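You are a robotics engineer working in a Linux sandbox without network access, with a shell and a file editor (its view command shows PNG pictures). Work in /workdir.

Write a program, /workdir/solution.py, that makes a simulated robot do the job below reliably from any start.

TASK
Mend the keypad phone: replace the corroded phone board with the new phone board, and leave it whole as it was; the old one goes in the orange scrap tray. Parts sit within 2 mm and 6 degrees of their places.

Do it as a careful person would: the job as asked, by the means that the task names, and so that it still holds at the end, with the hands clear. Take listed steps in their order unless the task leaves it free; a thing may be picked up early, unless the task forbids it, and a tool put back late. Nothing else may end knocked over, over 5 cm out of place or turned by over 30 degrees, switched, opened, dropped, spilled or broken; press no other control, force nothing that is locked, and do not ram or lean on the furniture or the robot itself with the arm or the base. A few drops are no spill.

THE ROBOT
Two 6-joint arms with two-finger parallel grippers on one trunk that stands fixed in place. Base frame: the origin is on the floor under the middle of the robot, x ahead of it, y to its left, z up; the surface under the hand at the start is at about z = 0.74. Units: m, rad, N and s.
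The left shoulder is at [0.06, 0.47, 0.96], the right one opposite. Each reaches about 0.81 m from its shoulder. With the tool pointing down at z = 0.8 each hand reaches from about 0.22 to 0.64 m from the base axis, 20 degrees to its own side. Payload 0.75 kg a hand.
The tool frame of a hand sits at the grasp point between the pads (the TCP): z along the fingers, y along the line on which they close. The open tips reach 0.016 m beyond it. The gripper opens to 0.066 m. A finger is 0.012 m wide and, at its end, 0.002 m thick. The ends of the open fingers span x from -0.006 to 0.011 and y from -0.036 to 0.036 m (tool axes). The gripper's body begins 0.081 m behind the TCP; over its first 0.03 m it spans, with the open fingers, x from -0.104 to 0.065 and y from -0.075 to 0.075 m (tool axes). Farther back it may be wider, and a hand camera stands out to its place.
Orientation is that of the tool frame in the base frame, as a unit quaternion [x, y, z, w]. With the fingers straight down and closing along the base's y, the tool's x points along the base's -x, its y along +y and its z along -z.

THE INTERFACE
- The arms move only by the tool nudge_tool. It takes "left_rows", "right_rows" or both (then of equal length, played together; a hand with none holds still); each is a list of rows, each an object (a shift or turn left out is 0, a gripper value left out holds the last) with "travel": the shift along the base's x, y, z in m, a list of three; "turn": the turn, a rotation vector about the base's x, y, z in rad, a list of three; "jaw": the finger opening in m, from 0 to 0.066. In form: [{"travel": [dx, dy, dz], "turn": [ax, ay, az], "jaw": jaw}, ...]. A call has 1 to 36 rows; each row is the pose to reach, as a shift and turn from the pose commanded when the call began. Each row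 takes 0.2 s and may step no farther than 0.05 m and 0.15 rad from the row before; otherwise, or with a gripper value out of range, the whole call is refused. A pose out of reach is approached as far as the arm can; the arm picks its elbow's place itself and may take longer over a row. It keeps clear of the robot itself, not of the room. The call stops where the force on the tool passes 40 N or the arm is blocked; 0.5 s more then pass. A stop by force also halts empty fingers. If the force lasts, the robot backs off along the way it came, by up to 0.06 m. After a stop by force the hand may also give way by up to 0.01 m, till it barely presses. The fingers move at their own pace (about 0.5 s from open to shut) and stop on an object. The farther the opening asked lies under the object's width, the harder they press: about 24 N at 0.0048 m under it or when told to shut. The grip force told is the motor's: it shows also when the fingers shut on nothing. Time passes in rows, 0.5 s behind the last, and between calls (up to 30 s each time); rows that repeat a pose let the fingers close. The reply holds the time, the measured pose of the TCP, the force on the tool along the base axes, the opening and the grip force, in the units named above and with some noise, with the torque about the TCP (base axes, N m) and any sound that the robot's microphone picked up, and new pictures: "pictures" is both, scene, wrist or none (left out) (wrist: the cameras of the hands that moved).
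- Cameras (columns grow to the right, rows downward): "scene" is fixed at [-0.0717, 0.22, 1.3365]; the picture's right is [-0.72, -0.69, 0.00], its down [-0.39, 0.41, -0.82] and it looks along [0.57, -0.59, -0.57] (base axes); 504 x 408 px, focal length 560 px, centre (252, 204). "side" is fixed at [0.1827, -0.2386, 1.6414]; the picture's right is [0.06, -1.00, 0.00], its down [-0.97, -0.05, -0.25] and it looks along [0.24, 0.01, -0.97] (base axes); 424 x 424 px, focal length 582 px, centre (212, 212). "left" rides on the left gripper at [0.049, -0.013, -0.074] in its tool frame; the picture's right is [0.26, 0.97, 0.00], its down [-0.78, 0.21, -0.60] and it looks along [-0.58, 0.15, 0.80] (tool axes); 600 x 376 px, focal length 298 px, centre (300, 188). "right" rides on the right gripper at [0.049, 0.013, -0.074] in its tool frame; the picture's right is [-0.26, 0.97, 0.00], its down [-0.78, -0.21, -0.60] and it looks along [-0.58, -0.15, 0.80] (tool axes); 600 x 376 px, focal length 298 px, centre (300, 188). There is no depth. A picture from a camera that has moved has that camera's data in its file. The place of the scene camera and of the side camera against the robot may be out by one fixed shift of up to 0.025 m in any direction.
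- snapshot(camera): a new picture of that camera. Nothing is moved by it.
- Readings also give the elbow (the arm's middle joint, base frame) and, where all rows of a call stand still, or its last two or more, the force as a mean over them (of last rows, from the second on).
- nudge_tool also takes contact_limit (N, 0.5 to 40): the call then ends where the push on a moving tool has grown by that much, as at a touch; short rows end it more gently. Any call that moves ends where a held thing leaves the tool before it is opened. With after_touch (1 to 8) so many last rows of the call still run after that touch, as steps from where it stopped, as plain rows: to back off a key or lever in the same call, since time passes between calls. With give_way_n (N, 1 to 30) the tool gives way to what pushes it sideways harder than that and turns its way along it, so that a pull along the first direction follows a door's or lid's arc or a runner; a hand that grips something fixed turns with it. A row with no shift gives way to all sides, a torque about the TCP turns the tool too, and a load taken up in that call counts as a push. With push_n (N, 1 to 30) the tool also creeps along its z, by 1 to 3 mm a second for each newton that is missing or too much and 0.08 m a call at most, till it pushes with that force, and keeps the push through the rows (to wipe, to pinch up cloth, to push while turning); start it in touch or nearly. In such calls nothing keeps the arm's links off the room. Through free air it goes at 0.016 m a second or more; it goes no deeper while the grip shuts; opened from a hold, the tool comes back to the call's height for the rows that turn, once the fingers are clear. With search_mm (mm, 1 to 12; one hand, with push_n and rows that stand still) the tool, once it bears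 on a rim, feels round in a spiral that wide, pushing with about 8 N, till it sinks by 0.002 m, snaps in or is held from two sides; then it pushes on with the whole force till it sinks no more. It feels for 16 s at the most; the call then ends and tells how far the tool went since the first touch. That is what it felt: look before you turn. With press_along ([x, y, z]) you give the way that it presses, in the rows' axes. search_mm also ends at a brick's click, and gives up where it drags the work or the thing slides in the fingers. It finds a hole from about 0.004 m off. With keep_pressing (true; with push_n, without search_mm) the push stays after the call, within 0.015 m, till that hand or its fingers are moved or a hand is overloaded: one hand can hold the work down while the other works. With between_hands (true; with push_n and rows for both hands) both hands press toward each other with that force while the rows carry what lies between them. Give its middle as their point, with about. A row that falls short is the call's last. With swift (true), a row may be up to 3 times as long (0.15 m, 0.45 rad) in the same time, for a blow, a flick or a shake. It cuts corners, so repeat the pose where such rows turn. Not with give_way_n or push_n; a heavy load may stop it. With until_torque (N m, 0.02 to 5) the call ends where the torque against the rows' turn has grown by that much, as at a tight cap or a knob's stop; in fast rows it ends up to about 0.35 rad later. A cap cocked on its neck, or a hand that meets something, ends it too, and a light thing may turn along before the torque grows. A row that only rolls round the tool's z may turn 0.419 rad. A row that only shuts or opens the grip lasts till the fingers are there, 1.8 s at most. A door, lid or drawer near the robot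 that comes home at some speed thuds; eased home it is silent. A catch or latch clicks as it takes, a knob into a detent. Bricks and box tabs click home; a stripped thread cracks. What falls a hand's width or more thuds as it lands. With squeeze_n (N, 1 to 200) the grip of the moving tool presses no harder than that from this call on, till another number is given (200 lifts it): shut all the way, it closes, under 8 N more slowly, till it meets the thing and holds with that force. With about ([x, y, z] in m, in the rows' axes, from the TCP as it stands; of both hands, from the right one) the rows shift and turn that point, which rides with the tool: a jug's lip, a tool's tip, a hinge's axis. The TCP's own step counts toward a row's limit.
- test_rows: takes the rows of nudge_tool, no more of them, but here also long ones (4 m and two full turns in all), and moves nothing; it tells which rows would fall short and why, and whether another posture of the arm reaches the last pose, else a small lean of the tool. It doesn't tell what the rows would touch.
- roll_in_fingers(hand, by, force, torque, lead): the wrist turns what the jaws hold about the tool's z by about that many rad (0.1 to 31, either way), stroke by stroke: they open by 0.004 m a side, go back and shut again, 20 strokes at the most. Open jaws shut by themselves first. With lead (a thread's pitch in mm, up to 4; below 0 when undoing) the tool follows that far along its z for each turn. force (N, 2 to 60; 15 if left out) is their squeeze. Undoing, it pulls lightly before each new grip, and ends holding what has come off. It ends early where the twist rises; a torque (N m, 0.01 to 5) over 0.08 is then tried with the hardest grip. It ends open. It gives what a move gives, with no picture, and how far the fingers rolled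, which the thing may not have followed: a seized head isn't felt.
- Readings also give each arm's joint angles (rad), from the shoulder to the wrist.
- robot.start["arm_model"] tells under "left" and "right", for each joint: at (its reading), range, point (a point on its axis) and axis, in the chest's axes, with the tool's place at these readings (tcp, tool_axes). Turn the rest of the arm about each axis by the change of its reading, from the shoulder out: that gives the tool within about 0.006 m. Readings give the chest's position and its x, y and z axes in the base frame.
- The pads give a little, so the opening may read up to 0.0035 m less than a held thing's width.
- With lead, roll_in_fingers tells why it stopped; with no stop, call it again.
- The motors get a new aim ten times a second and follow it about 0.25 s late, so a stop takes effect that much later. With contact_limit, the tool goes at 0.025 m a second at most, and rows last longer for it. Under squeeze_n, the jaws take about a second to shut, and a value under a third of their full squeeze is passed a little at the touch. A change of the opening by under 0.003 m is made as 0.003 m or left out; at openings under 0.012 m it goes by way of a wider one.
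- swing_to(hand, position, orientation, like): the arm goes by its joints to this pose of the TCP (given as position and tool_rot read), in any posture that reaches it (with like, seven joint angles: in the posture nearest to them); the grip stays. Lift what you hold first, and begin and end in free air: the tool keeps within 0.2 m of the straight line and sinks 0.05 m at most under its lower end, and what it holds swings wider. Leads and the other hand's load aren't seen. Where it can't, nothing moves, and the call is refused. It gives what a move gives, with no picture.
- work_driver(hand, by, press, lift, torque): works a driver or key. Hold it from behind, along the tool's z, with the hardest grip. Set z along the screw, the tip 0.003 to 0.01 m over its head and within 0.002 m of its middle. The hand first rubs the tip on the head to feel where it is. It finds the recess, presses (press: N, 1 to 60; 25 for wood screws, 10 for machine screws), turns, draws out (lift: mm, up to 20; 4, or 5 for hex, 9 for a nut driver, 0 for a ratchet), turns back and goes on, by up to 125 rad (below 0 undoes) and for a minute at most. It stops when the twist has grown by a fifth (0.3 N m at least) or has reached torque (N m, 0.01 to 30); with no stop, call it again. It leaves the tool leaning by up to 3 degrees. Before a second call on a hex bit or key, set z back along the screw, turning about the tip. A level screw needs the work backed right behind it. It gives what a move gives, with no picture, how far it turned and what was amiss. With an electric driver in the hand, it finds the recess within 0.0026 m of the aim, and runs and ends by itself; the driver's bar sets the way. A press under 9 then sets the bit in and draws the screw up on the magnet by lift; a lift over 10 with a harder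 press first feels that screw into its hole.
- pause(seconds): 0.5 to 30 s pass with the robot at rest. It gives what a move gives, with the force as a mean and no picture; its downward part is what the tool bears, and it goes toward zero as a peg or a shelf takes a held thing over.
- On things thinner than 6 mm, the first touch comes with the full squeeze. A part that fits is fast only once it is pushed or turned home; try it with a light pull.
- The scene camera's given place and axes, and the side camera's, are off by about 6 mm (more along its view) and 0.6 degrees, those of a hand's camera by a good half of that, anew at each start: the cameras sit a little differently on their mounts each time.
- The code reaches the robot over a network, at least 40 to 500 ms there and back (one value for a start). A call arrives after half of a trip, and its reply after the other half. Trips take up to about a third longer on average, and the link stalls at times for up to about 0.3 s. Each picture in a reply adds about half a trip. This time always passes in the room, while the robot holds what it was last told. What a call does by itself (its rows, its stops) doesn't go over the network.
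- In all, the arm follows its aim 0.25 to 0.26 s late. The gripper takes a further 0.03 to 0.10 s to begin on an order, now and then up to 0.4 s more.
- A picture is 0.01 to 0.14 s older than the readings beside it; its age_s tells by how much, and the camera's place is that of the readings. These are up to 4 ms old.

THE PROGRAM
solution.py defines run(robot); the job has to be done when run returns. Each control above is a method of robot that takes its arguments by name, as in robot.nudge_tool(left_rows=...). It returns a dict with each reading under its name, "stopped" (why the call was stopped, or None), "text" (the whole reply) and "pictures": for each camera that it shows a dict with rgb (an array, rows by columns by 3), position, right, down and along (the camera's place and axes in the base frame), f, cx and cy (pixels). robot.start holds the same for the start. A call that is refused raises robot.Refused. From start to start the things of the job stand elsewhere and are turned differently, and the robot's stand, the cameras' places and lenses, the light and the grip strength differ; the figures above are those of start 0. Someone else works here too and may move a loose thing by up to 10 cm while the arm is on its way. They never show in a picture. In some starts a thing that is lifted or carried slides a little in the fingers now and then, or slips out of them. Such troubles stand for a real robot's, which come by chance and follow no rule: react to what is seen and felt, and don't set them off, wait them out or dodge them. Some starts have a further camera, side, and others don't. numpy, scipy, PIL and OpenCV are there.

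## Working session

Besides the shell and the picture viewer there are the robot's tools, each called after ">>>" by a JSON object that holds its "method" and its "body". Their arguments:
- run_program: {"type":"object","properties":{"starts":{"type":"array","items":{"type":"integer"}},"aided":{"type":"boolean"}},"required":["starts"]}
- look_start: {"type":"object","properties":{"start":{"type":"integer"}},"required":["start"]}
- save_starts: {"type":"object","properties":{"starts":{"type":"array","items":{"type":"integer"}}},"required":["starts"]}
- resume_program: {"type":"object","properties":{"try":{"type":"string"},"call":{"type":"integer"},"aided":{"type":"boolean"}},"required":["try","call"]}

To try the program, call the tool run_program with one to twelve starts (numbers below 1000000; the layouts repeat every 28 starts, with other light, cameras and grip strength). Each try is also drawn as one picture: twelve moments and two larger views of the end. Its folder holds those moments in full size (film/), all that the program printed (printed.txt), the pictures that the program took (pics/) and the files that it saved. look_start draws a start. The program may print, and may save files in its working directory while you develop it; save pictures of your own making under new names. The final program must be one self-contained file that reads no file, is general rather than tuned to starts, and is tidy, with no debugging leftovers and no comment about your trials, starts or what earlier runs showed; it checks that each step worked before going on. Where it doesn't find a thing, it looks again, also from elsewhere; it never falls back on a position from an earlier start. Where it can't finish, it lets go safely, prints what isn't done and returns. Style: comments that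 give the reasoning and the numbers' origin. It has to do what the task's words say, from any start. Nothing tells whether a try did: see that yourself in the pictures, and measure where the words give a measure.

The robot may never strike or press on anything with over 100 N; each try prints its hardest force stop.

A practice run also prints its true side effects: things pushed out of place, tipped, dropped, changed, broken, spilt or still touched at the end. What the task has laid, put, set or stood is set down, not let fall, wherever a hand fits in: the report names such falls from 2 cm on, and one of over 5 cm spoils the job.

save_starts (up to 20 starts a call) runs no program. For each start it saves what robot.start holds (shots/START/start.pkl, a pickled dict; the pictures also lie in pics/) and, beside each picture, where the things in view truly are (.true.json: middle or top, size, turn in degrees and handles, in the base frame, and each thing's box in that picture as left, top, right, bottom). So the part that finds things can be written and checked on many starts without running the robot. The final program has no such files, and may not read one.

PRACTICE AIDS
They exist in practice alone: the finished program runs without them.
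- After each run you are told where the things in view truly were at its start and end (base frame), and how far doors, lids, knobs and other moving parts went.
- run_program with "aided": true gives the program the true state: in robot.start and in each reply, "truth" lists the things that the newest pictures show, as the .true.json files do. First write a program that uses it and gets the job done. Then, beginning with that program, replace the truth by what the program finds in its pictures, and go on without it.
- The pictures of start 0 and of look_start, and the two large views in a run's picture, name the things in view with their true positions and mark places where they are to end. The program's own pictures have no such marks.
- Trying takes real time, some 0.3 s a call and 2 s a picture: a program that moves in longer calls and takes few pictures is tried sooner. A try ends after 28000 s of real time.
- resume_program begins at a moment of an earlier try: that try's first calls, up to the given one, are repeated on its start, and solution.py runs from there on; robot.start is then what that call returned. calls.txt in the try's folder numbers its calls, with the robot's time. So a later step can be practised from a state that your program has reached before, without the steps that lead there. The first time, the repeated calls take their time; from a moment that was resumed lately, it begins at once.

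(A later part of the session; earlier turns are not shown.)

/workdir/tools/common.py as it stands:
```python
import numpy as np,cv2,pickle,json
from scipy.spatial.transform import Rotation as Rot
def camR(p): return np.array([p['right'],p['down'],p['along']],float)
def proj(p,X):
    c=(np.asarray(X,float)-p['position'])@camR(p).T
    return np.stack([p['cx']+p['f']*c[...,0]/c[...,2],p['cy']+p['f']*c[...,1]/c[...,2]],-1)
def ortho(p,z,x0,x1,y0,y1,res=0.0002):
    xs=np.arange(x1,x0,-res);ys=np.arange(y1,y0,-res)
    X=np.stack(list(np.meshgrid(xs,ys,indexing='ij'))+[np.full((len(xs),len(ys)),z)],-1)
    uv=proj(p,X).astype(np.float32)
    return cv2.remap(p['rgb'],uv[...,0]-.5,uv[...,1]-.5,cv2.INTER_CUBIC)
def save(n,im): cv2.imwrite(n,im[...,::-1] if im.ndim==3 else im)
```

```bash
cd /workdir; python3 - <<'E'
import sys;sys.path.insert(0,'tools')
from common import *
L=pickle.load(open('runs/004_start0/log.pkl','rb'))
for i,r in enumerate(L[1:],1):
    e=(np.array(r['right_position'])-r['cmd'][0])*1e3
    w=(Rot.from_quat(r['right_tool_rot'])*Rot.from_quat(r['cmd'][1]).inv()).as_rotvec(degrees=True)
    print(i,r['tag'],r['cmd'][0].round(3),'err',e.round(1),w.round(1),'F',r.get('right_mean force'),r['right_width'])
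ims=[L[i]['pictures']['right']['rgb'] for i in (3,4,5,6,7,8,10,11,13)]
save('view/a.png',np.vstack([np.hstack(ims[k:k+3]) for k in (0,3,6)]))
E
```

```text
1 view [ 0.38  -0.245  0.9  ] err [-2.2 -3.2 -0.1] [-0.5  0.3  0. ] F [-1.8, -1.33, -0.23] 0.066
2 view [ 0.4   -0.245  0.83 ] err [-0.3 -0.3  2.2] [ 0.1 -0.2  0. ] F [0.42, -0.25, 0.53] 0.066
3 view [ 0.42  -0.245  0.84 ] err [-2.6 -1.4 -0.8] [-0.2 -0.2  0. ] F [-2.48, -1.07, 0.59] 0.066
4 view [ 0.45  -0.245  0.83 ] err [-2.6 -0.8 -0.6] [-0.3 -0.1 -0.2] F [-4.16, -1.2, 1.01] 0.066
5 view [ 0.42 -0.22  0.85] err [-1.3 -1.7 -8.9] [-1.5  0.9  0.4] F [3.05, 2.26, -0.89] 0.066
6 view [ 0.44 -0.2   0.83] err [-2.4 -2.6 -1.8] [-1.2  0.3 -0. ] F [-2.51, -1.66, 0.29] 0.066
7 view [ 0.42 -0.27  0.85] err [-2.4 -1.7 -7.8] [-0.1  1.5  0. ] F [2.24, 1.4, -1.08] 0.066
8 view [ 0.44 -0.29  0.83] err [-3.6 -1.2  0. ] [ 0.3  1.1 -0.3] F [-1.65, -0.87, 0.83] 0.066
9 view [ 0.38 -0.35  0.83] err [-1.9  0.2 -4.2] [0.  0.8 0.7] F [2.31, 1.05, -0.81] 0.066
10 view [ 0.36 -0.39  0.81] err [-1.8  0.5 -2.6] [0.1 0.7 0.3] F [2.1, 0.6, -1.36] 0.066
11 view [ 0.3  -0.39  0.8 ] err [-0.3 -1.4  1. ] [ 0.   0.4 -0.2] F [1.9, 0.55, -1.22] 0.066
12 view [ 0.42 -0.39  0.83] err [-3.4 -1.3  0.2] [ 0.2 -0.1 -0. ] F [-2.33, -0.63, 0.59] 0.066
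13 view [ 0.42 -0.37  0.83] err [-2.8 -1.4 -5.9] [-0.9  1.  -0.2] F [2.87, 0.81, -1.03] 0.066
14 view [ 0.4  -0.3   0.88] err [-3.8 -4.  -9. ] [-0.8  1.3 -0.2] F [0.29, -0.11, -1.8] 0.066
15 view [ 0.4  -0.15  0.86] err [-2.3 -4.1 -1.5] [-0.3  0.2  0.1] F [-1.97, -1.86, 0.02] 0.066
16 view [ 0.4  -0.15  0.82] err [ 0.9 -0.9  2.7] [ 0.  -0.2 -0.1] F [0.53, 0.43, 0.51] 0.066
17 view [ 0.43 -0.15  0.82] err [-2.6 -3.  -2. ] [-0.4 -0.3 -0.1] F [-2.83, -2.2, 0.07] 0.066
18 view [ 0.44 -0.11  0.82] err [ -4.2  -6.  -12.5] [-2.3  1.3 -0. ] F [-0.74, -0.66, -0.85] 0.066
19 view [ 0.4  -0.06  0.84] err [ -2.2  -6.6 -15.8] [-1.5  0.7 -0.3] F [-0.3, -0.41, -1.02] 0.066
20  [ 0.4  -0.15  0.88] err [ -1.1  -2.7 -10.4] [-1.   0.6 -0.3] F [2.52, 2.63, -0.37] 0.066
21 step [ 0.41  -0.245  0.835] err [-2.6 -1.7 -8.7] [-0.7  0.8 -0.2] F [2.71, 1.59, -0.99] 0.066
22 step [ 0.411 -0.245  0.835] err [-3.7 -1.8 -8.5] [-0.6  0.8 -0.1] F [1.63, 1.52, -1.41] 0.066
23 step [ 0.412 -0.245  0.835] err [-4.6 -1.8 -8.3] [-0.6  0.7 -0.1] F [1.16, 0.57, -1.48] 0.066
24 step [ 0.413 -0.245  0.835] err [-5.5 -2.5 -8.1] [-0.6  0.8 -0.1] F [-0.37, -0.03, -1.46] 0.066
25 step [ 0.414 -0.245  0.835] err [-5.3 -2.4 -7.4] [-0.6  0.6 -0.1] F [-1.2, -0.38, -1.18] 0.066
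26 step [ 0.415 -0.245  0.835] err [-5.  -2.1 -5.9] [-0.5  0.6 -0.1] F [-1.06, -0.4, -0.77] 0.066
27 step [ 0.416 -0.245  0.835] err [-4.1 -1.8 -4.6] [-0.5  0.3 -0.1] F [-1.5, -1.07, -0.31] 0.066
28 step [ 0.415 -0.245  0.835] err [-2.9 -1.7 -4.5] [-0.3  0.3 -0.1] F [-0.16, 0.01, -0.82] 0.066
29 step [ 0.414 -0.245  0.835] err [-1.9 -1.7 -4.4] [-0.3  0.3 -0.1] F [1.27, 0.57, -0.06] 0.066
30 step [ 0.413 -0.245  0.835] err [-1.  -1.7 -4.4] [-0.3  0.3 -0.1] F [1.15, 0.89, -0.26] 0.066
31 step [ 0.412 -0.245  0.835] err [-0.6 -2.1 -4.9] [-0.3  0.3 -0.1] F [2.35, 1.09, -0.32] 0.066
32 step [ 0.411 -0.245  0.835] err [-1.4 -3.2 -6.2] [-0.5  0.6 -0.1] F [2.54, 1.65, -0.43] 0.066
33 step [ 0.41  -0.245  0.835] err [-0.9 -3.5 -6.4] [-0.5  0.6 -0.1] F [2.81, 1.23, -0.82] 0.066
34 step [ 0.409 -0.245  0.835] err [-1.1 -2.8 -7.1] [-0.6  0.7 -0.1] F [2.87, 1.53, -0.82] 0.066
35 step [ 0.408 -0.245  0.835] err [-1.6 -3.2 -8.1] [-0.6  0.8 -0.2] F [2.77, 1.9, -1.31] 0.066
36 step [ 0.41  -0.245  0.835] err [-3.6 -3.2 -7.9] [-0.6  0.7 -0.1] F [0.36, 0.4, -1.18] 0.066
37 step [ 0.41  -0.244  0.835] err [-3.4 -4.  -7.6] [-0.6  0.7 -0.1] F [0.01, 0.04, -0.97] 0.066
38 step [ 0.41  -0.243  0.835] err [-3.8 -4.4 -7.3] [-0.6  0.7 -0.1] F [-0.67, -0.5, -1.19] 0.066
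39 step [ 0.41  -0.242  0.835] err [-3.5 -5.2 -7. ] [-0.5  0.6 -0.1] F [-0.81, -0.41, -1.08] 0.066
40 step [ 0.41  -0.241  0.835] err [-3.4 -5.1 -6.3] [-0.5  0.6 -0.1] F [-1.1, -0.57, -0.68] 0.066
41 step [ 0.41  -0.24   0.835] err [-3.6 -4.7 -5.6] [-0.5  0.5 -0.1] F [-0.82, -1.24, -0.96] 0.066
42 step [ 0.41  -0.239  0.835] err [-2.8 -4.9 -4.7] [-0.5  0.3 -0.1] F [-1.37, -0.88, -0.17] 0.066
43 step [ 0.41  -0.24   0.835] err [-2.6 -3.7 -4.5] [-0.5  0.3 -0.1] F [-0.58, -0.41, -0.35] 0.066
44 step [ 0.41  -0.241  0.835] err [-2.5 -2.6 -4.4] [-0.3  0.3 -0.1] F [0.39, 0.2, -0.45] 0.066
45 step [ 0.41  -0.242  0.835] err [-2.5 -1.6 -4.3] [-0.3  0.3 -0.1] F [0.03, -0.04, -0.49] 0.066
46 step [ 0.41  -0.243  0.835] err [-2.4 -0.6 -4.3] [-0.3  0.3 -0.1] F [1.12, 0.94, -0.04] 0.066
47 step [ 0.41  -0.244  0.835] err [-1.8 -0.3 -4.4] [-0.3  0.3 -0.1] F [1.02, 0.63, 0.05] 0.066
48 step [ 0.41  -0.245  0.835] err [-1.6  0.6 -4.4] [-0.3  0.3 -0.1] F [1.6, 1.4, -0.27] 0.066
49 step [ 0.41  -0.246  0.835] err [-1.3 -0.2 -4.8] [-0.3  0.3 -0.2] F [1.65, 1.31, -0.47] 0.066
50 step [ 0.41  -0.247  0.835] err [-1.3  0.3 -4.8] [-0.3  0.3 -0.2] F [2.08, 1.35, -0.45] 0.066
51 step [ 0.41  -0.245  0.835] err [-1.5 -1.9 -4.7] [-0.3  0.3 -0.2] F [1.48, 1.01, -0.38] 0.066
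52 step [ 0.41  -0.245  0.836] err [-1.6 -1.9 -5.7] [-0.3  0.3 -0.2] F [1.26, 0.88, -0.89] 0.066
53 step [ 0.41  -0.245  0.837] err [-2.  -2.2 -6.5] [-0.5  0.5 -0.2] F [0.3, 0.58, -1.07] 0.066
54 step [ 0.41  -0.245  0.838] err [-2.4 -2.4 -7.4] [-0.5  0.6 -0.2] F [1.05, 0.51, -1.04] 0.066
55 step [ 0.41  -0.245  0.839] err [-3.1 -2.9 -8.2] [-0.6  0.8 -0.2] F [1.11, 0.61, -1.67] 0.066
56 step [ 0.41  -0.245  0.84 ] err [-3.5 -3.1 -8.8] [-0.6  0.9 -0.2] F [0.75, 0.38, -1.28] 0.066
57 step [ 0.41  -0.245  0.841] err [-3.6 -3.  -9.5] [-0.6  0.8 -0.2] F [1.25, 0.61, -1.6] 0.066
58 step [ 0.41  -0.245  0.84 ] err [-3.5 -2.9 -8.3] [-0.6  0.8 -0.2] F [1.39, 0.83, -1.38] 0.066
59 step [ 0.41  -0.245  0.839] err [-3.5 -2.9 -7.1] [-0.6  0.8 -0.2] F [1.52, 0.69, -0.9] 0.066
60 step [ 0.41  -0.245  0.838] err [-3.2 -2.8 -5.9] [-0.6  0.8 -0.2] F [1.1, 0.85, -0.83] 0.066
61 step [ 0.41  -0.245  0.837] err [-2.8 -2.6 -4.8] [-0.5  0.6 -0.2] F [0.98, 0.52, -0.32] 0.066
62 step [ 0.41  -0.245  0.836] err [-2.  -2.1 -3.8] [-0.3  0.3 -0.2] F [1.24, 1.09, -0.31] 0.066
63 step [ 0.41  -0.245  0.835] err [-1.7 -1.9 -2.9] [-0.2  0.2 -0.2] F [1.07, 0.69, -0.05] 0.066
64 step [ 0.41  -0.245  0.834] err [-1.2 -1.5 -2. ] [-0.1  0.1 -0.2] F [0.97, 0.91, -0.08] 0.066
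65 step [ 0.41  -0.245  0.833] err [-0.7 -1.2 -1.1] [ 0.  -0.1 -0.2] F [0.98, 0.51, 0.23] 0.066
66 step [ 0.41  -0.245  0.835] err [-1.3 -1.6 -3.2] [-0.1  0.1 -0.2] F [0.26, 0.45, -0.38] 0.066
67 jaw [ 0.41  -0.245  0.835] err [-1.6 -1.3 -3.2] [-0.1  0.2 -0.2] F [0.77, 0.51, -0.7] 0.05
68 jaw [ 0.41  -0.245  0.835] err [-1.3 -2.2 -3.1] [-0.3  0.1 -0.2] F [1.15, 0.79, -0.54] 0.04
69 jaw [ 0.41  -0.245  0.835] err [-1.8 -2.2 -3. ] [-0.2  0.2 -0.3] F [0.16, 0.1, -0.25] 0.03
70 jaw [ 0.41  -0.245  0.835] err [-2.2 -1.8 -3. ] [-0.2  0.3 -0.3] F [-0.23, -0.16, -0.36] 0.02
71 jaw [ 0.41  -0.245  0.835] err [-1.8 -2.7 -2.9] [-0.3  0.2 -0.1] F [0.04, -0.15, -0.6] 0.01
72 jaw [ 0.41  -0.245  0.835] err [-1.9 -2.5 -2.8] [-0.3  0.2 -0.2] F [-0.11, -0.21, -0.33] 0.0
```

View /workdir/view/a.png

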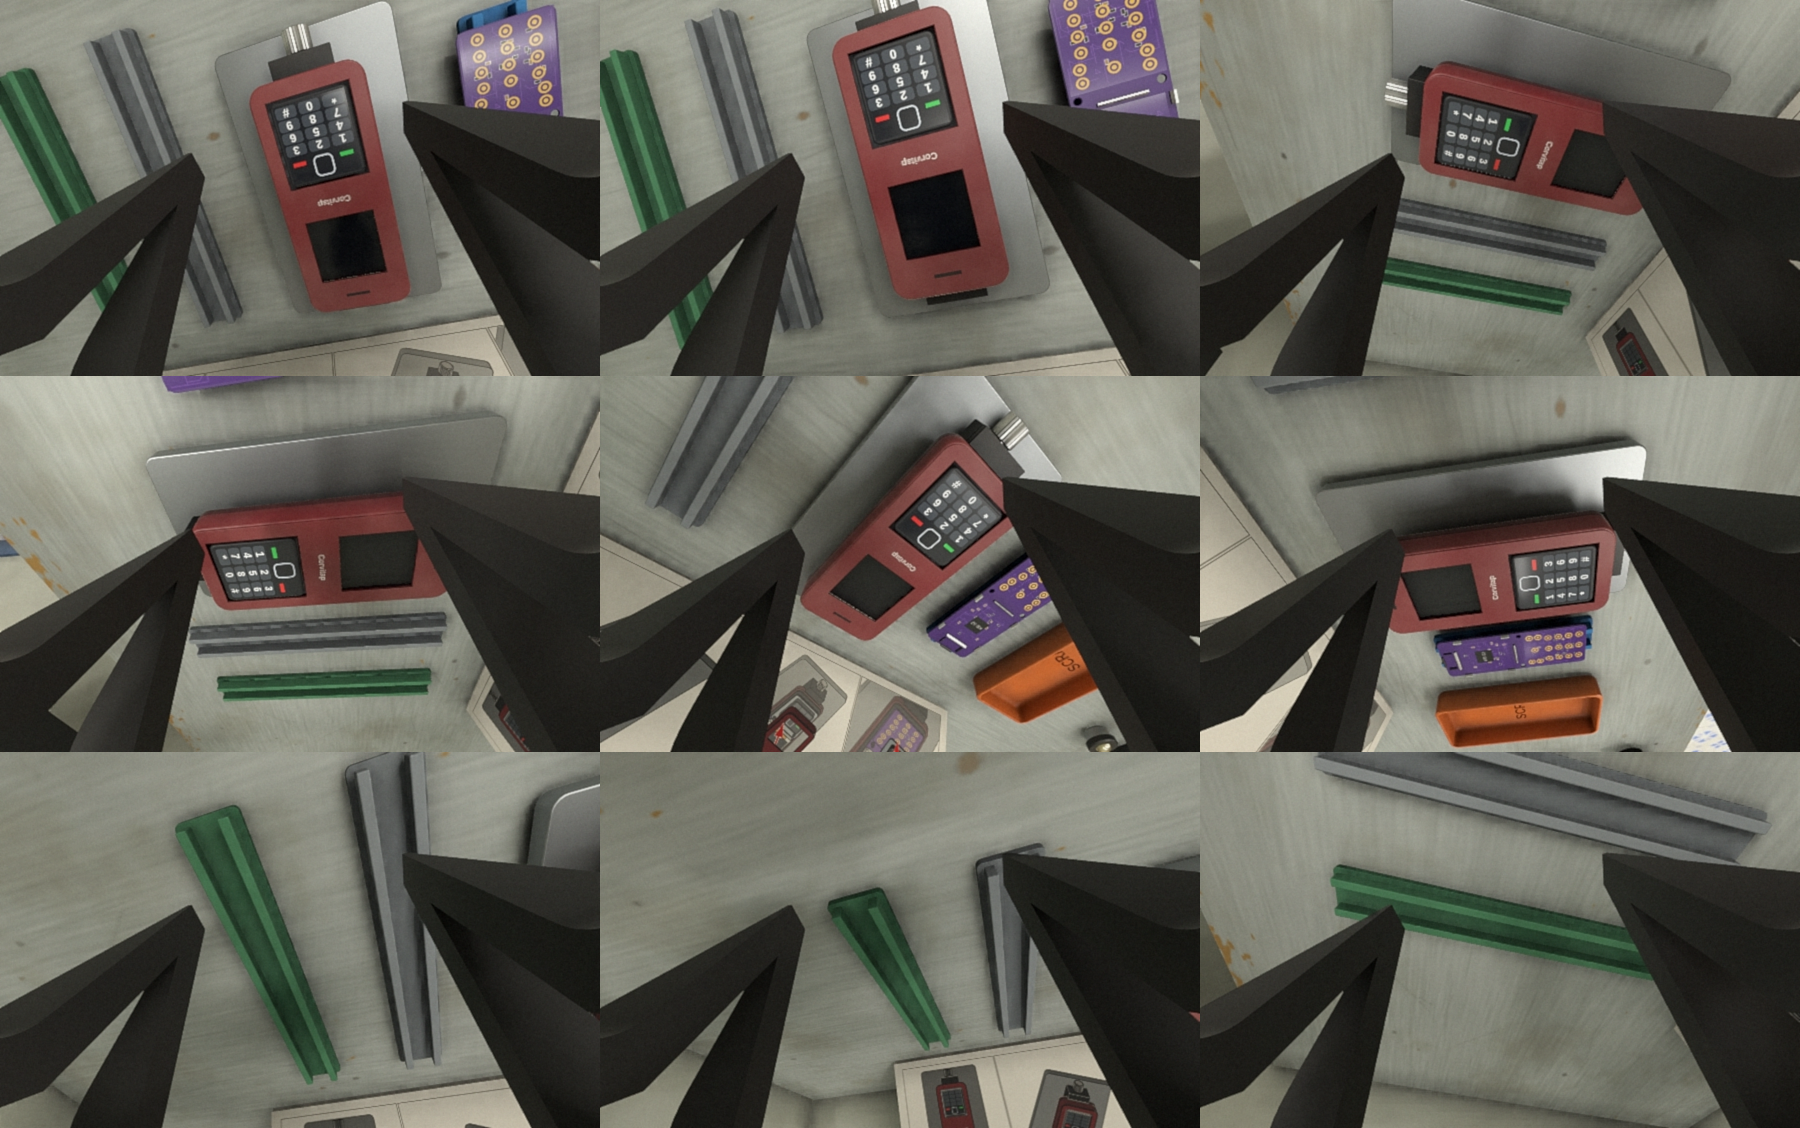

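```bash
cd /workdir; cat >> tools/common.py <<'E'
class Kin:
    def __init__(s,start,side='right'):
        m=start['arm_model'][side]; s.idx=[0,1,3,4,5,6]
        s.at=np.array(m['at'])[s.idx]; s.pt=np.array(m['point'])[s.idx]+start['chest position']; s.ax=np.array(m['axis'])[s.idx]
        s.ax/=np.linalg.norm(s.ax,axis=1)[:,None]
        s.tcp=np.array(m['tcp'])+start['chest position']; s.R=Rot.from_matrix(np.array(m['tool_axes']).T)
    def fk(s,q):
        R=np.eye(3);t=np.zeros(3);A=[];P=[]
        for i in range(6):
            a=R@s.ax[i];p=R@s.pt[i]+t;A.append(a);P.append(p)
            r=Rot.from_rotvec(a*(q[i]-s.at[i])).as_matrix()
            R=r@R;t=r@(t-p)+p
        x=R@s.tcp+t
        J=np.array([np.r_[np.cross(a,x-p),a] for a,p in zip(A,P)]).T
        return x,Rot.from_matrix(R)*s.R,J
    def ik(s,x,R,q):
        q=np.array(q,float)
        for _ in range(8):
            x0,R0,J=s.fk(q); q+=np.linalg.solve(J,np.r_[x-x0,(R*R0.inv()).as_rotvec()])
        return q
E
python3 - <<'E'
import sys;sys.path.insert(0,'tools')
from common import *
np.set_printoptions(suppress=True,linewidth=200,precision=1)
L=pickle.load(open('runs/004_start0/log.pkl','rb'))
K=Kin(pickle.load(open('shots/0/start.pkl','rb')))
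for i,r in enumerate(L[1:],1):
    q=np.array(r['right_joint angles'])[K.idx]
    x,R,J=K.fk(q)
    qc=K.ik(r['cmd'][0],Rot.from_quat(r['cmd'][1]),q)
    if i in(1,21): q0=qc
    print(i,'fkerr',(x-r['right_position'])*1e3,'cmd',(qc-q0)*1e3,'q',(q-q0)*1e3,'cmd-q',(qc-q)*1e3) if i>20 else print(i,'fkerr',(x-r['right_position'])*1e3,'cmd-q',(qc-q)*1e3)
print(J.round(2).tolist())
E
```

```text
1 fkerr [ 0.5 -0.1 -0.1] cmd-q [ 3.2  4.6 -7.7  2.5 -4.8  2.1]
2 fkerr [-0.2 -0.  -0.9] cmd-q [-1.   5.4 -3.7  2.6  0.5 -2.2]
3 fkerr [-0.3 -0.2 -0.4] cmd-q [ -1.8   8.2 -18.9   3.8  11.1  -4.2]
4 fkerr [-0.5  0.4 -0.3] cmd-q [ -2.9  10.7 -23.3   2.2  14.1  -3.7]
5 fkerr [-0.2  0.3 -0. ] cmd-q [ -4.5 -24.7   7.2  12.9  -9.1  -3.6]
6 fkerr [ 0.3 -0.4  0.1] cmd-q [ -3.7  -2.6  -2.1  16.8 -12.2 -12.6]
7 fkerr [0.  0.5 0.1] cmd-q [  5.7 -20.    2.  -14.5  -5.9  14. ]
8 fkerr [-0.1  0.6 -0.1] cmd-q [  4.2   1.9  -3.8 -17.  -12.4   7.6]
9 fkerr [0.1 0.5 0.2] cmd-q [ -1.9 -13.1   2.2  -4.6  -2.9  15. ]
10 fkerr [0.3 0.3 0.1] cmd-q [-0.1 -9.3  1.7 -8.6 -3.2 10.8]
11 fkerr [-0.2  0.1 -0.3] cmd-q [  6.7   3.6   2.2 -30.2 -10.7  33.7]
12 fkerr [-0.2  0.6 -0. ] cmd-q [  2.1  11.5 -19.5  -4.4  10.6   3.6]
13 fkerr [-0.3  0.2 -0.2] cmd-q [ -3.7 -16.6   0.2  11.1  -5.9 -15.9]
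14 fkerr [-0. -0. -0.] cmd-q [  4.  -16.1 -11.7   2.4   2.   -2. ]
15 fkerr [ 0.2 -0.1 -0.4] cmd-q [  2.5   5.6 -16.9   2.6   3.3   1.5]
16 fkerr [-0.5  0.3 -0.6] cmd-q [ 0.5  5.3 -1.2  2.7 -2.  -0.6]
17 fkerr [-0.   0.4  0.5] cmd-q [ -1.9  12.2 -27.9   7.1  16.6  -1.9]
18 fkerr [-0.5 -0.1 -0.4] cmd-q [ -3.  -25.1   0.2  14.8 -19.9  -9.4]
19 fkerr [0.3 0.4 0.3] cmd-q [  1.9 -17.7 -21.7   7.7  14.4  -8.1]
20 fkerr [-0.  -0.1  0.1] cmd-q [  0.5 -18.7  -5.7   5.6   3.5  -7.5]
21 fkerr [-0.1  0.1  0.1] cmd [0. 0. 0. 0. 0. 0.] q [ 1.3 17.6  5.3 -2.6 -6.   8.4] cmd-q [ -1.3 -17.6  -5.3   2.6   6.   -8.4]
22 fkerr [-0.1  0.1 -0.3] cmd [-1.3  2.2 -3.8 -0.   1.6 -1.3] q [ 1.3 17.6  6.3 -2.6 -7.   4.4] cmd-q [ -2.6 -15.3 -10.1   2.6   8.6  -5.7]
23 fkerr [-0.2  0.1 -0.5] cmd [-2.6  4.5 -7.7 -0.   3.2 -2.6] q [ 1.3 17.6  6.3 -2.6 -7.   4.4] cmd-q [ -3.9 -13.1 -14.    2.6  10.2  -7. ]
24 fkerr [-0.   0.5  0.1] cmd [ -3.9   6.7 -11.5  -0.    4.8  -3.9] q [ 0.3 15.6  6.3 -2.6 -6.   2.4] cmd-q [ -4.2  -8.9 -17.8   2.6  10.9  -6.3]
25 fkerr [0.2 0.3 0.1] cmd [ -5.2   8.9 -15.4  -0.    6.4  -5.1] q [-1.7 15.6  3.3 -2.6 -6.   2.4] cmd-q [ -3.4  -6.6 -18.7   2.6  12.5  -7.5]
26 fkerr [-0.1 -0.3 -0.2] cmd [ -6.4  11.2 -19.2  -0.    8.1  -6.4] q [-3.7 15.6 -1.7 -2.6 -0.   1.4] cmd-q [ -2.7  -4.4 -17.5   2.6   8.1  -7.8]
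27 fkerr [ 0.4 -0.1 -0. ] cmd [ -7.7  13.4 -23.1  -0.    9.7  -7.7] q [-5.7 15.6 -7.7 -2.6 -0.  -0.6] cmd-q [ -2.   -2.2 -15.4   2.6   9.7  -7.1]
28 fkerr [ 0.2 -0.2 -0.1] cmd [ -6.4  11.2 -19.2  -0.    8.1  -6.4] q [-5.7 15.6 -7.7 -2.6 -0.  -0.6] cmd-q [ -0.7  -4.4 -11.5   2.6   8.1  -5.8]
29 fkerr [ 0.2 -0.2 -0.2] cmd [ -5.2   8.9 -15.4  -0.    6.4  -5.1] q [-5.7 15.6 -7.7 -2.6 -0.  -0.6] cmd-q [ 0.6 -6.6 -7.7  2.6  6.5 -4.5]
30 fkerr [ 0.3 -0.2 -0.2] cmd [ -3.9   6.7 -11.5  -0.    4.8  -3.9] q [-5.7 15.6 -7.7 -2.6 -0.  -0.6] cmd-q [ 1.8 -8.9 -3.8  2.6  4.9 -3.3]
31 fkerr [ 0.2 -0.2 -0.2] cmd [-2.6  4.5 -7.7 -0.   3.2 -2.6] q [-5.7 15.6 -5.7 -2.6 -0.  -0.6] cmd-q [  3.1 -11.1  -2.    2.6   3.2  -2. ]
32 fkerr [0.3 0.8 0.2] cmd [-1.3  2.2 -3.8 -0.   1.6 -1.3] q [-3.7 13.6  1.3 -2.6 -4.  -0.6] cmd-q [  2.4 -11.3  -5.1   2.6   5.6  -0.7]
33 fkerr [ 0.1  0.7 -0. ] cmd [ 0. -0.  0. -0.  0.  0.] q [-3.7 13.6  3.3 -2.6 -4.  -0.6] cmd-q [  3.7 -13.6  -3.3   2.6   4.    0.6]
34 fkerr [ 0.2  0.3 -0. ] cmd [ 1.3 -2.2  3.8  0.  -1.6  1.3] q [-1.7 13.6  6.3 -2.6 -6.   2.4] cmd-q [  3.  -15.8  -2.5   2.6   4.4  -1.1]
35 fkerr [-0.2 -0.6 -0.3] cmd [ 2.6 -4.4  7.6  0.  -3.2  2.6] q [-1.7 12.6 13.3 -2.6 -7.   2.4] cmd-q [  4.3 -17.   -5.7   2.6   3.9   0.2]
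36 fkerr [ 0.1 -0.4 -0.5] cmd [-0. -0. -0.  0.  0. -0.] q [-1.7 12.6 13.3 -2.6 -9.   2.4] cmd-q [  1.7 -12.6 -13.3   2.6   9.   -2.4]
37 fkerr [ 0.1 -0.4  0. ] cmd [ 2.   1.4 -2.5  0.   1.   2. ] q [-1.7 10.6 13.3 -2.6 -9.   2.4] cmd-q [  3.7  -9.1 -15.8   2.6  10.1  -0.4]
38 fkerr [-0.2 -0.  -0. ] cmd [ 4.   2.9 -4.9  0.   2.1  4. ] q [ 1.3 10.6 12.3 -2.6 -7.   4.4] cmd-q [  2.7  -7.7 -17.2   2.6   9.1  -0.4]
39 fkerr [-0.5 -0.2 -0.3] cmd [ 6.   4.3 -7.4  0.   3.1  6. ] q [ 1.3 10.6 12.3 -2.6 -7.   4.4] cmd-q [  4.8  -6.3 -19.7   2.6  10.1   1.6]
40 fkerr [ 0.1  0.1 -0.1] cmd [ 8.   5.8 -9.9  0.   4.1  8. ] q [ 3.3 10.6  8.3 -2.6 -6.   8.4] cmd-q [  4.8  -4.8 -18.2   2.6  10.2  -0.3]
41 fkerr [-0.3  0.3 -0.3] cmd [ 10.    7.2 -12.4   0.    5.2  10. ] q [ 7.3 10.6  6.3 -2.6 -4.   9.4] cmd-q [  2.8  -3.4 -18.7   2.6   9.2   0.7]
42 fkerr [-0.1  0.1 -0.5] cmd [ 12.    8.7 -14.9   0.    6.2  12. ] q [ 7.3 10.6  3.3 -2.6 -4.   9.4] cmd-q [  4.8  -1.9 -18.2   2.6  10.3   2.6]
43 fkerr [ 0.3  0.3 -0.2] cmd [ 10.    7.2 -12.4   0.    5.2  10. ] q [ 7.3 10.6  1.3 -2.6 -4.   9.4] cmd-q [  2.8  -3.4 -13.7   2.6   9.2   0.7]
44 fkerr [ 0.2  0.2 -0.3] cmd [ 8.   5.8 -9.9  0.   4.1  8. ] q [ 7.3 10.6  1.3 -2.6 -4.   9.4] cmd-q [  0.8  -4.8 -11.2   2.6   8.2  -1.3]
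45 fkerr [0.4 0.4 0.4] cmd [ 6.   4.3 -7.4  0.   3.1  6. ] q [ 7.3  8.6  1.3 -2.6 -4.   9.4] cmd-q [-1.2 -4.3 -8.7  2.6  7.1 -3.4]
46 fkerr [0.3 0.4 0.4] cmd [ 4.   2.9 -4.9  0.   2.1  4. ] q [ 7.3  8.6  1.3 -2.6 -4.   9.4] cmd-q [-3.3 -5.7 -6.2  2.6  6.1 -5.4]
47 fkerr [0.2 0.4 0.5] cmd [ 2.   1.4 -2.5  0.   1.   2. ] q [ 5.3  8.6  1.3 -2.6 -4.   8.4] cmd-q [-3.3 -7.1 -3.8  2.6  5.1 -6.4]
48 fkerr [ 0.1 -0.4  0. ] cmd [-0. -0. -0. -0.  0. -0.] q [ 3.3  8.6  3.3 -2.6 -6.   8.4] cmd-q [-3.3 -8.6 -3.3  2.6  6.  -8.4]
49 fkerr [-0.1 -0.1 -0. ] cmd [-2.  -1.4  2.4 -0.  -1.  -2. ] q [ 0.3  8.6  5.3 -2.6 -6.   4.4] cmd-q [ -2.3 -10.   -2.9   2.6   5.   -6.4]
50 fkerr [-0.5  0.2 -0.3] cmd [-4.1 -2.8  4.9 -0.  -2.  -4.1] q [ 0.3  8.6  6.3 -2.6 -6.   2.4] cmd-q [ -4.3 -11.4  -1.4   2.6   4.   -6.4]
51 fkerr [-0.3  0.4 -0.4] cmd [-0. -0.  0.  0.  0. -0.] q [ 0.3  8.6  6.3 -2.6 -6.   2.4] cmd-q [-0.3 -8.6 -6.3  2.6  6.  -2.4]
52 fkerr [0.1 0.6 0.5] cmd [ 0.  -1.9 -0.8 -0.   2.7  0. ] q [ 0.3  6.6  6.3 -2.6 -6.   2.4] cmd-q [-0.3 -8.5 -7.1  2.6  8.8 -2.4]
53 fkerr [0.1 0.6 0.3] cmd [ 0.  -3.8 -1.7 -0.   5.5  0. ] q [ 0.3  6.6  6.3 -2.6 -4.   2.4] cmd-q [ -0.3 -10.4  -8.    2.6   9.5  -2.4]
54 fkerr [-0.1  0.4  0.2] cmd [ 0.  -5.8 -2.5 -0.   8.2  0. ] q [ 0.3  6.6  6.3 -2.6 -0.   2.4] cmd-q [ -0.3 -12.3  -8.8   2.6   8.3  -2.4]
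55 fkerr [ 0.1  0.6 -0. ] cmd [ 0.  -7.7 -3.4 -0.  11.   0. ] q [ 0.3  6.6  6.3 -2.6  3.   2.4] cmd-q [ -0.3 -14.2  -9.7   2.6   8.   -2.4]
56 fkerr [-0.1  0.4 -0. ] cmd [ 0.  -9.5 -4.2 -0.  13.8  0. ] q [ 0.3  5.6  6.3 -2.6  7.   2.4] cmd-q [ -0.3 -15.1 -10.5   2.6   6.8  -2.4]
57 fkerr [-0.   0.3 -0.3] cmd [  0.  -11.4  -5.1  -0.   16.5   0. ] q [ 0.3  5.6  6.3 -2.6  7.   2.4] cmd-q [ -0.3 -17.  -11.4   2.6   9.6  -2.4]
58 fkerr [-0.1  0.2 -0.5] cmd [ 0.  -9.5 -4.2 -0.  13.8  0. ] q [ 0.3  5.6  6.3 -2.6  7.   2.4] cmd-q [ -0.3 -15.1 -10.5   2.6   6.8  -2.4]
59 fkerr [0.1 0.4 0.1] cmd [ 0.  -7.7 -3.4 -0.  11.   0. ] q [ 0.3  3.6  6.3 -2.6  7.   2.4] cmd-q [ -0.3 -11.2  -9.7   2.6   4.   -2.4]
60 fkerr [-0.2  0.3 -0.1] cmd [ 0.  -5.8 -2.5 -0.   8.2  0. ] q [ 0.3  3.6  6.3 -2.6  7.   2.4] cmd-q [-0.3 -9.3 -8.8  2.6  1.3 -2.4]
61 fkerr [-0.3  0.3 -0.2] cmd [ 0.  -3.8 -1.7 -0.   5.5  0. ] q [ 0.3  3.6  6.3 -2.6  5.   2.4] cmd-q [-0.3 -7.4 -8.   2.6  0.5 -2.4]
62 fkerr [ 0.1  0.5 -0.2] cmd [ 0.  -1.9 -0.8 -0.   2.7  0. ] q [ 0.3  3.6  6.3 -2.6 -2.   2.4] cmd-q [-0.3 -5.5 -7.1  2.6  4.8 -2.4]
63 fkerr [ 0.5  0.8 -0.1] cmd [ 0. -0. -0.  0.  0.  0.] q [ 0.3  3.6  6.3 -2.6 -6.   2.4] cmd-q [-0.3 -3.6 -6.3  2.6  6.  -2.4]
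64 fkerr [-0.7  0.3 -0.5] cmd [-0.   1.9  0.8  0.  -2.7 -0. ] q [ 0.3  3.6  8.3 -0.6 -7.   2.4] cmd-q [-0.3 -1.6 -7.5  0.6  4.3 -2.4]
65 fkerr [-0.5  0.5 -0.4] cmd [-0.   3.9  1.6  0.  -5.5 -0. ] q [  0.3   3.6   8.3  -0.6 -11.    2.4] cmd-q [-0.3  0.3 -6.7  0.6  5.6 -2.4]
66 fkerr [-0.2  0.7 -0.3] cmd [-0. -0. -0.  0.  0. -0.] q [ 0.3  3.6  8.3 -0.6 -9.   2.4] cmd-q [-0.3 -3.6 -8.3  0.6  9.  -2.4]
67 fkerr [0.1 0.8 0.5] cmd [-0. -0.  0.  0.  0. -0.] q [ 0.3  1.6  8.3  1.4 -9.   2.4] cmd-q [-0.3 -1.6 -8.3 -1.4  9.  -2.4]
68 fkerr [-0.4  0.6 -0. ] cmd [ 0. -0. -0.  0.  0.  0.] q [ 0.3  1.6 10.3 -3.6 -9.   6.4] cmd-q [ -0.3  -1.6 -10.3   3.6   9.   -6.4]
69 fkerr [-0.3  0.5 -0.1] cmd [-0.  0. -0.  0.  0. -0.] q [ 0.3  1.6 10.3 -2.6 -7.   6.4] cmd-q [ -0.3  -1.6 -10.3   2.6   7.   -6.4]
70 fkerr [-0.6  0.  -0.1] cmd [-0. -0.  0.  0.  0. -0.] q [ 0.3  1.6 10.3 -0.6 -4.   6.4] cmd-q [ -0.3  -1.6 -10.3   0.6   4.   -6.4]
71 fkerr [0.1 0.7 0.2] cmd [-0.  0. -0.  0.  0. -0.] q [ 0.3  1.6  8.3 -5.6 -4.   6.4] cmd-q [-0.3 -1.6 -8.3  5.6  4.  -6.4]
72 fkerr [0.  0.7 0.1] cmd [ 0. -0. -0.  0.  0.  0.] q [ 0.3  1.6  8.3 -3.6 -4.   6.4] cmd-q [-0.3 -1.6 -8.3  3.6  4.  -6.4]
[[-0.22, -0.11, -0.32, -0.09, -0.17, 0.0], [0.35, -0.07, -0.2, 0.14, -0.11, -0.0], [0.0, -0.41, -0.24, -0.0, 0.0, 0.0], [0.0, -0.54, -0.54, 0.67, -0.54, -0.0], [0.0, 0.84, 0.84, 0.43, 0.84, -0.01], [1.0, 0.0, 0.0, -0.6, -0.0, -1.0]]
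```

```bash
cd /workdir
python3 - <<'E'
import sys;sys.path.insert(0,'tools')
from common import *
L=pickle.load(open('runs/004_start0/log.pkl','rb'))
ims=[L[i]['pictures']['right']['rgb'] for i in (66,67,68,70,71,72)]
ims=[(255*(i/255.)**0.6).astype(np.uint8) for i in ims]
save('view/a.png',np.vstack([np.hstack(ims[k:k+3]) for k in (0,3)]))
im=L[10]['pictures']['right']['rgb']
a=cv2.resize(im[130:210,150:230],None,fx=8,fy=8,interpolation=cv2.INTER_NEAREST)
b=cv2.resize(L[2]['pictures']['right']['rgb'][80:160,380:460],None,fx=8,fy=8,interpolation=cv2.INTER_NEAREST)
save('view/b.png',(255*(np.hstack([a,b])/255.)**0.6).astype(np.uint8))
E
```

```text
(no output)
```

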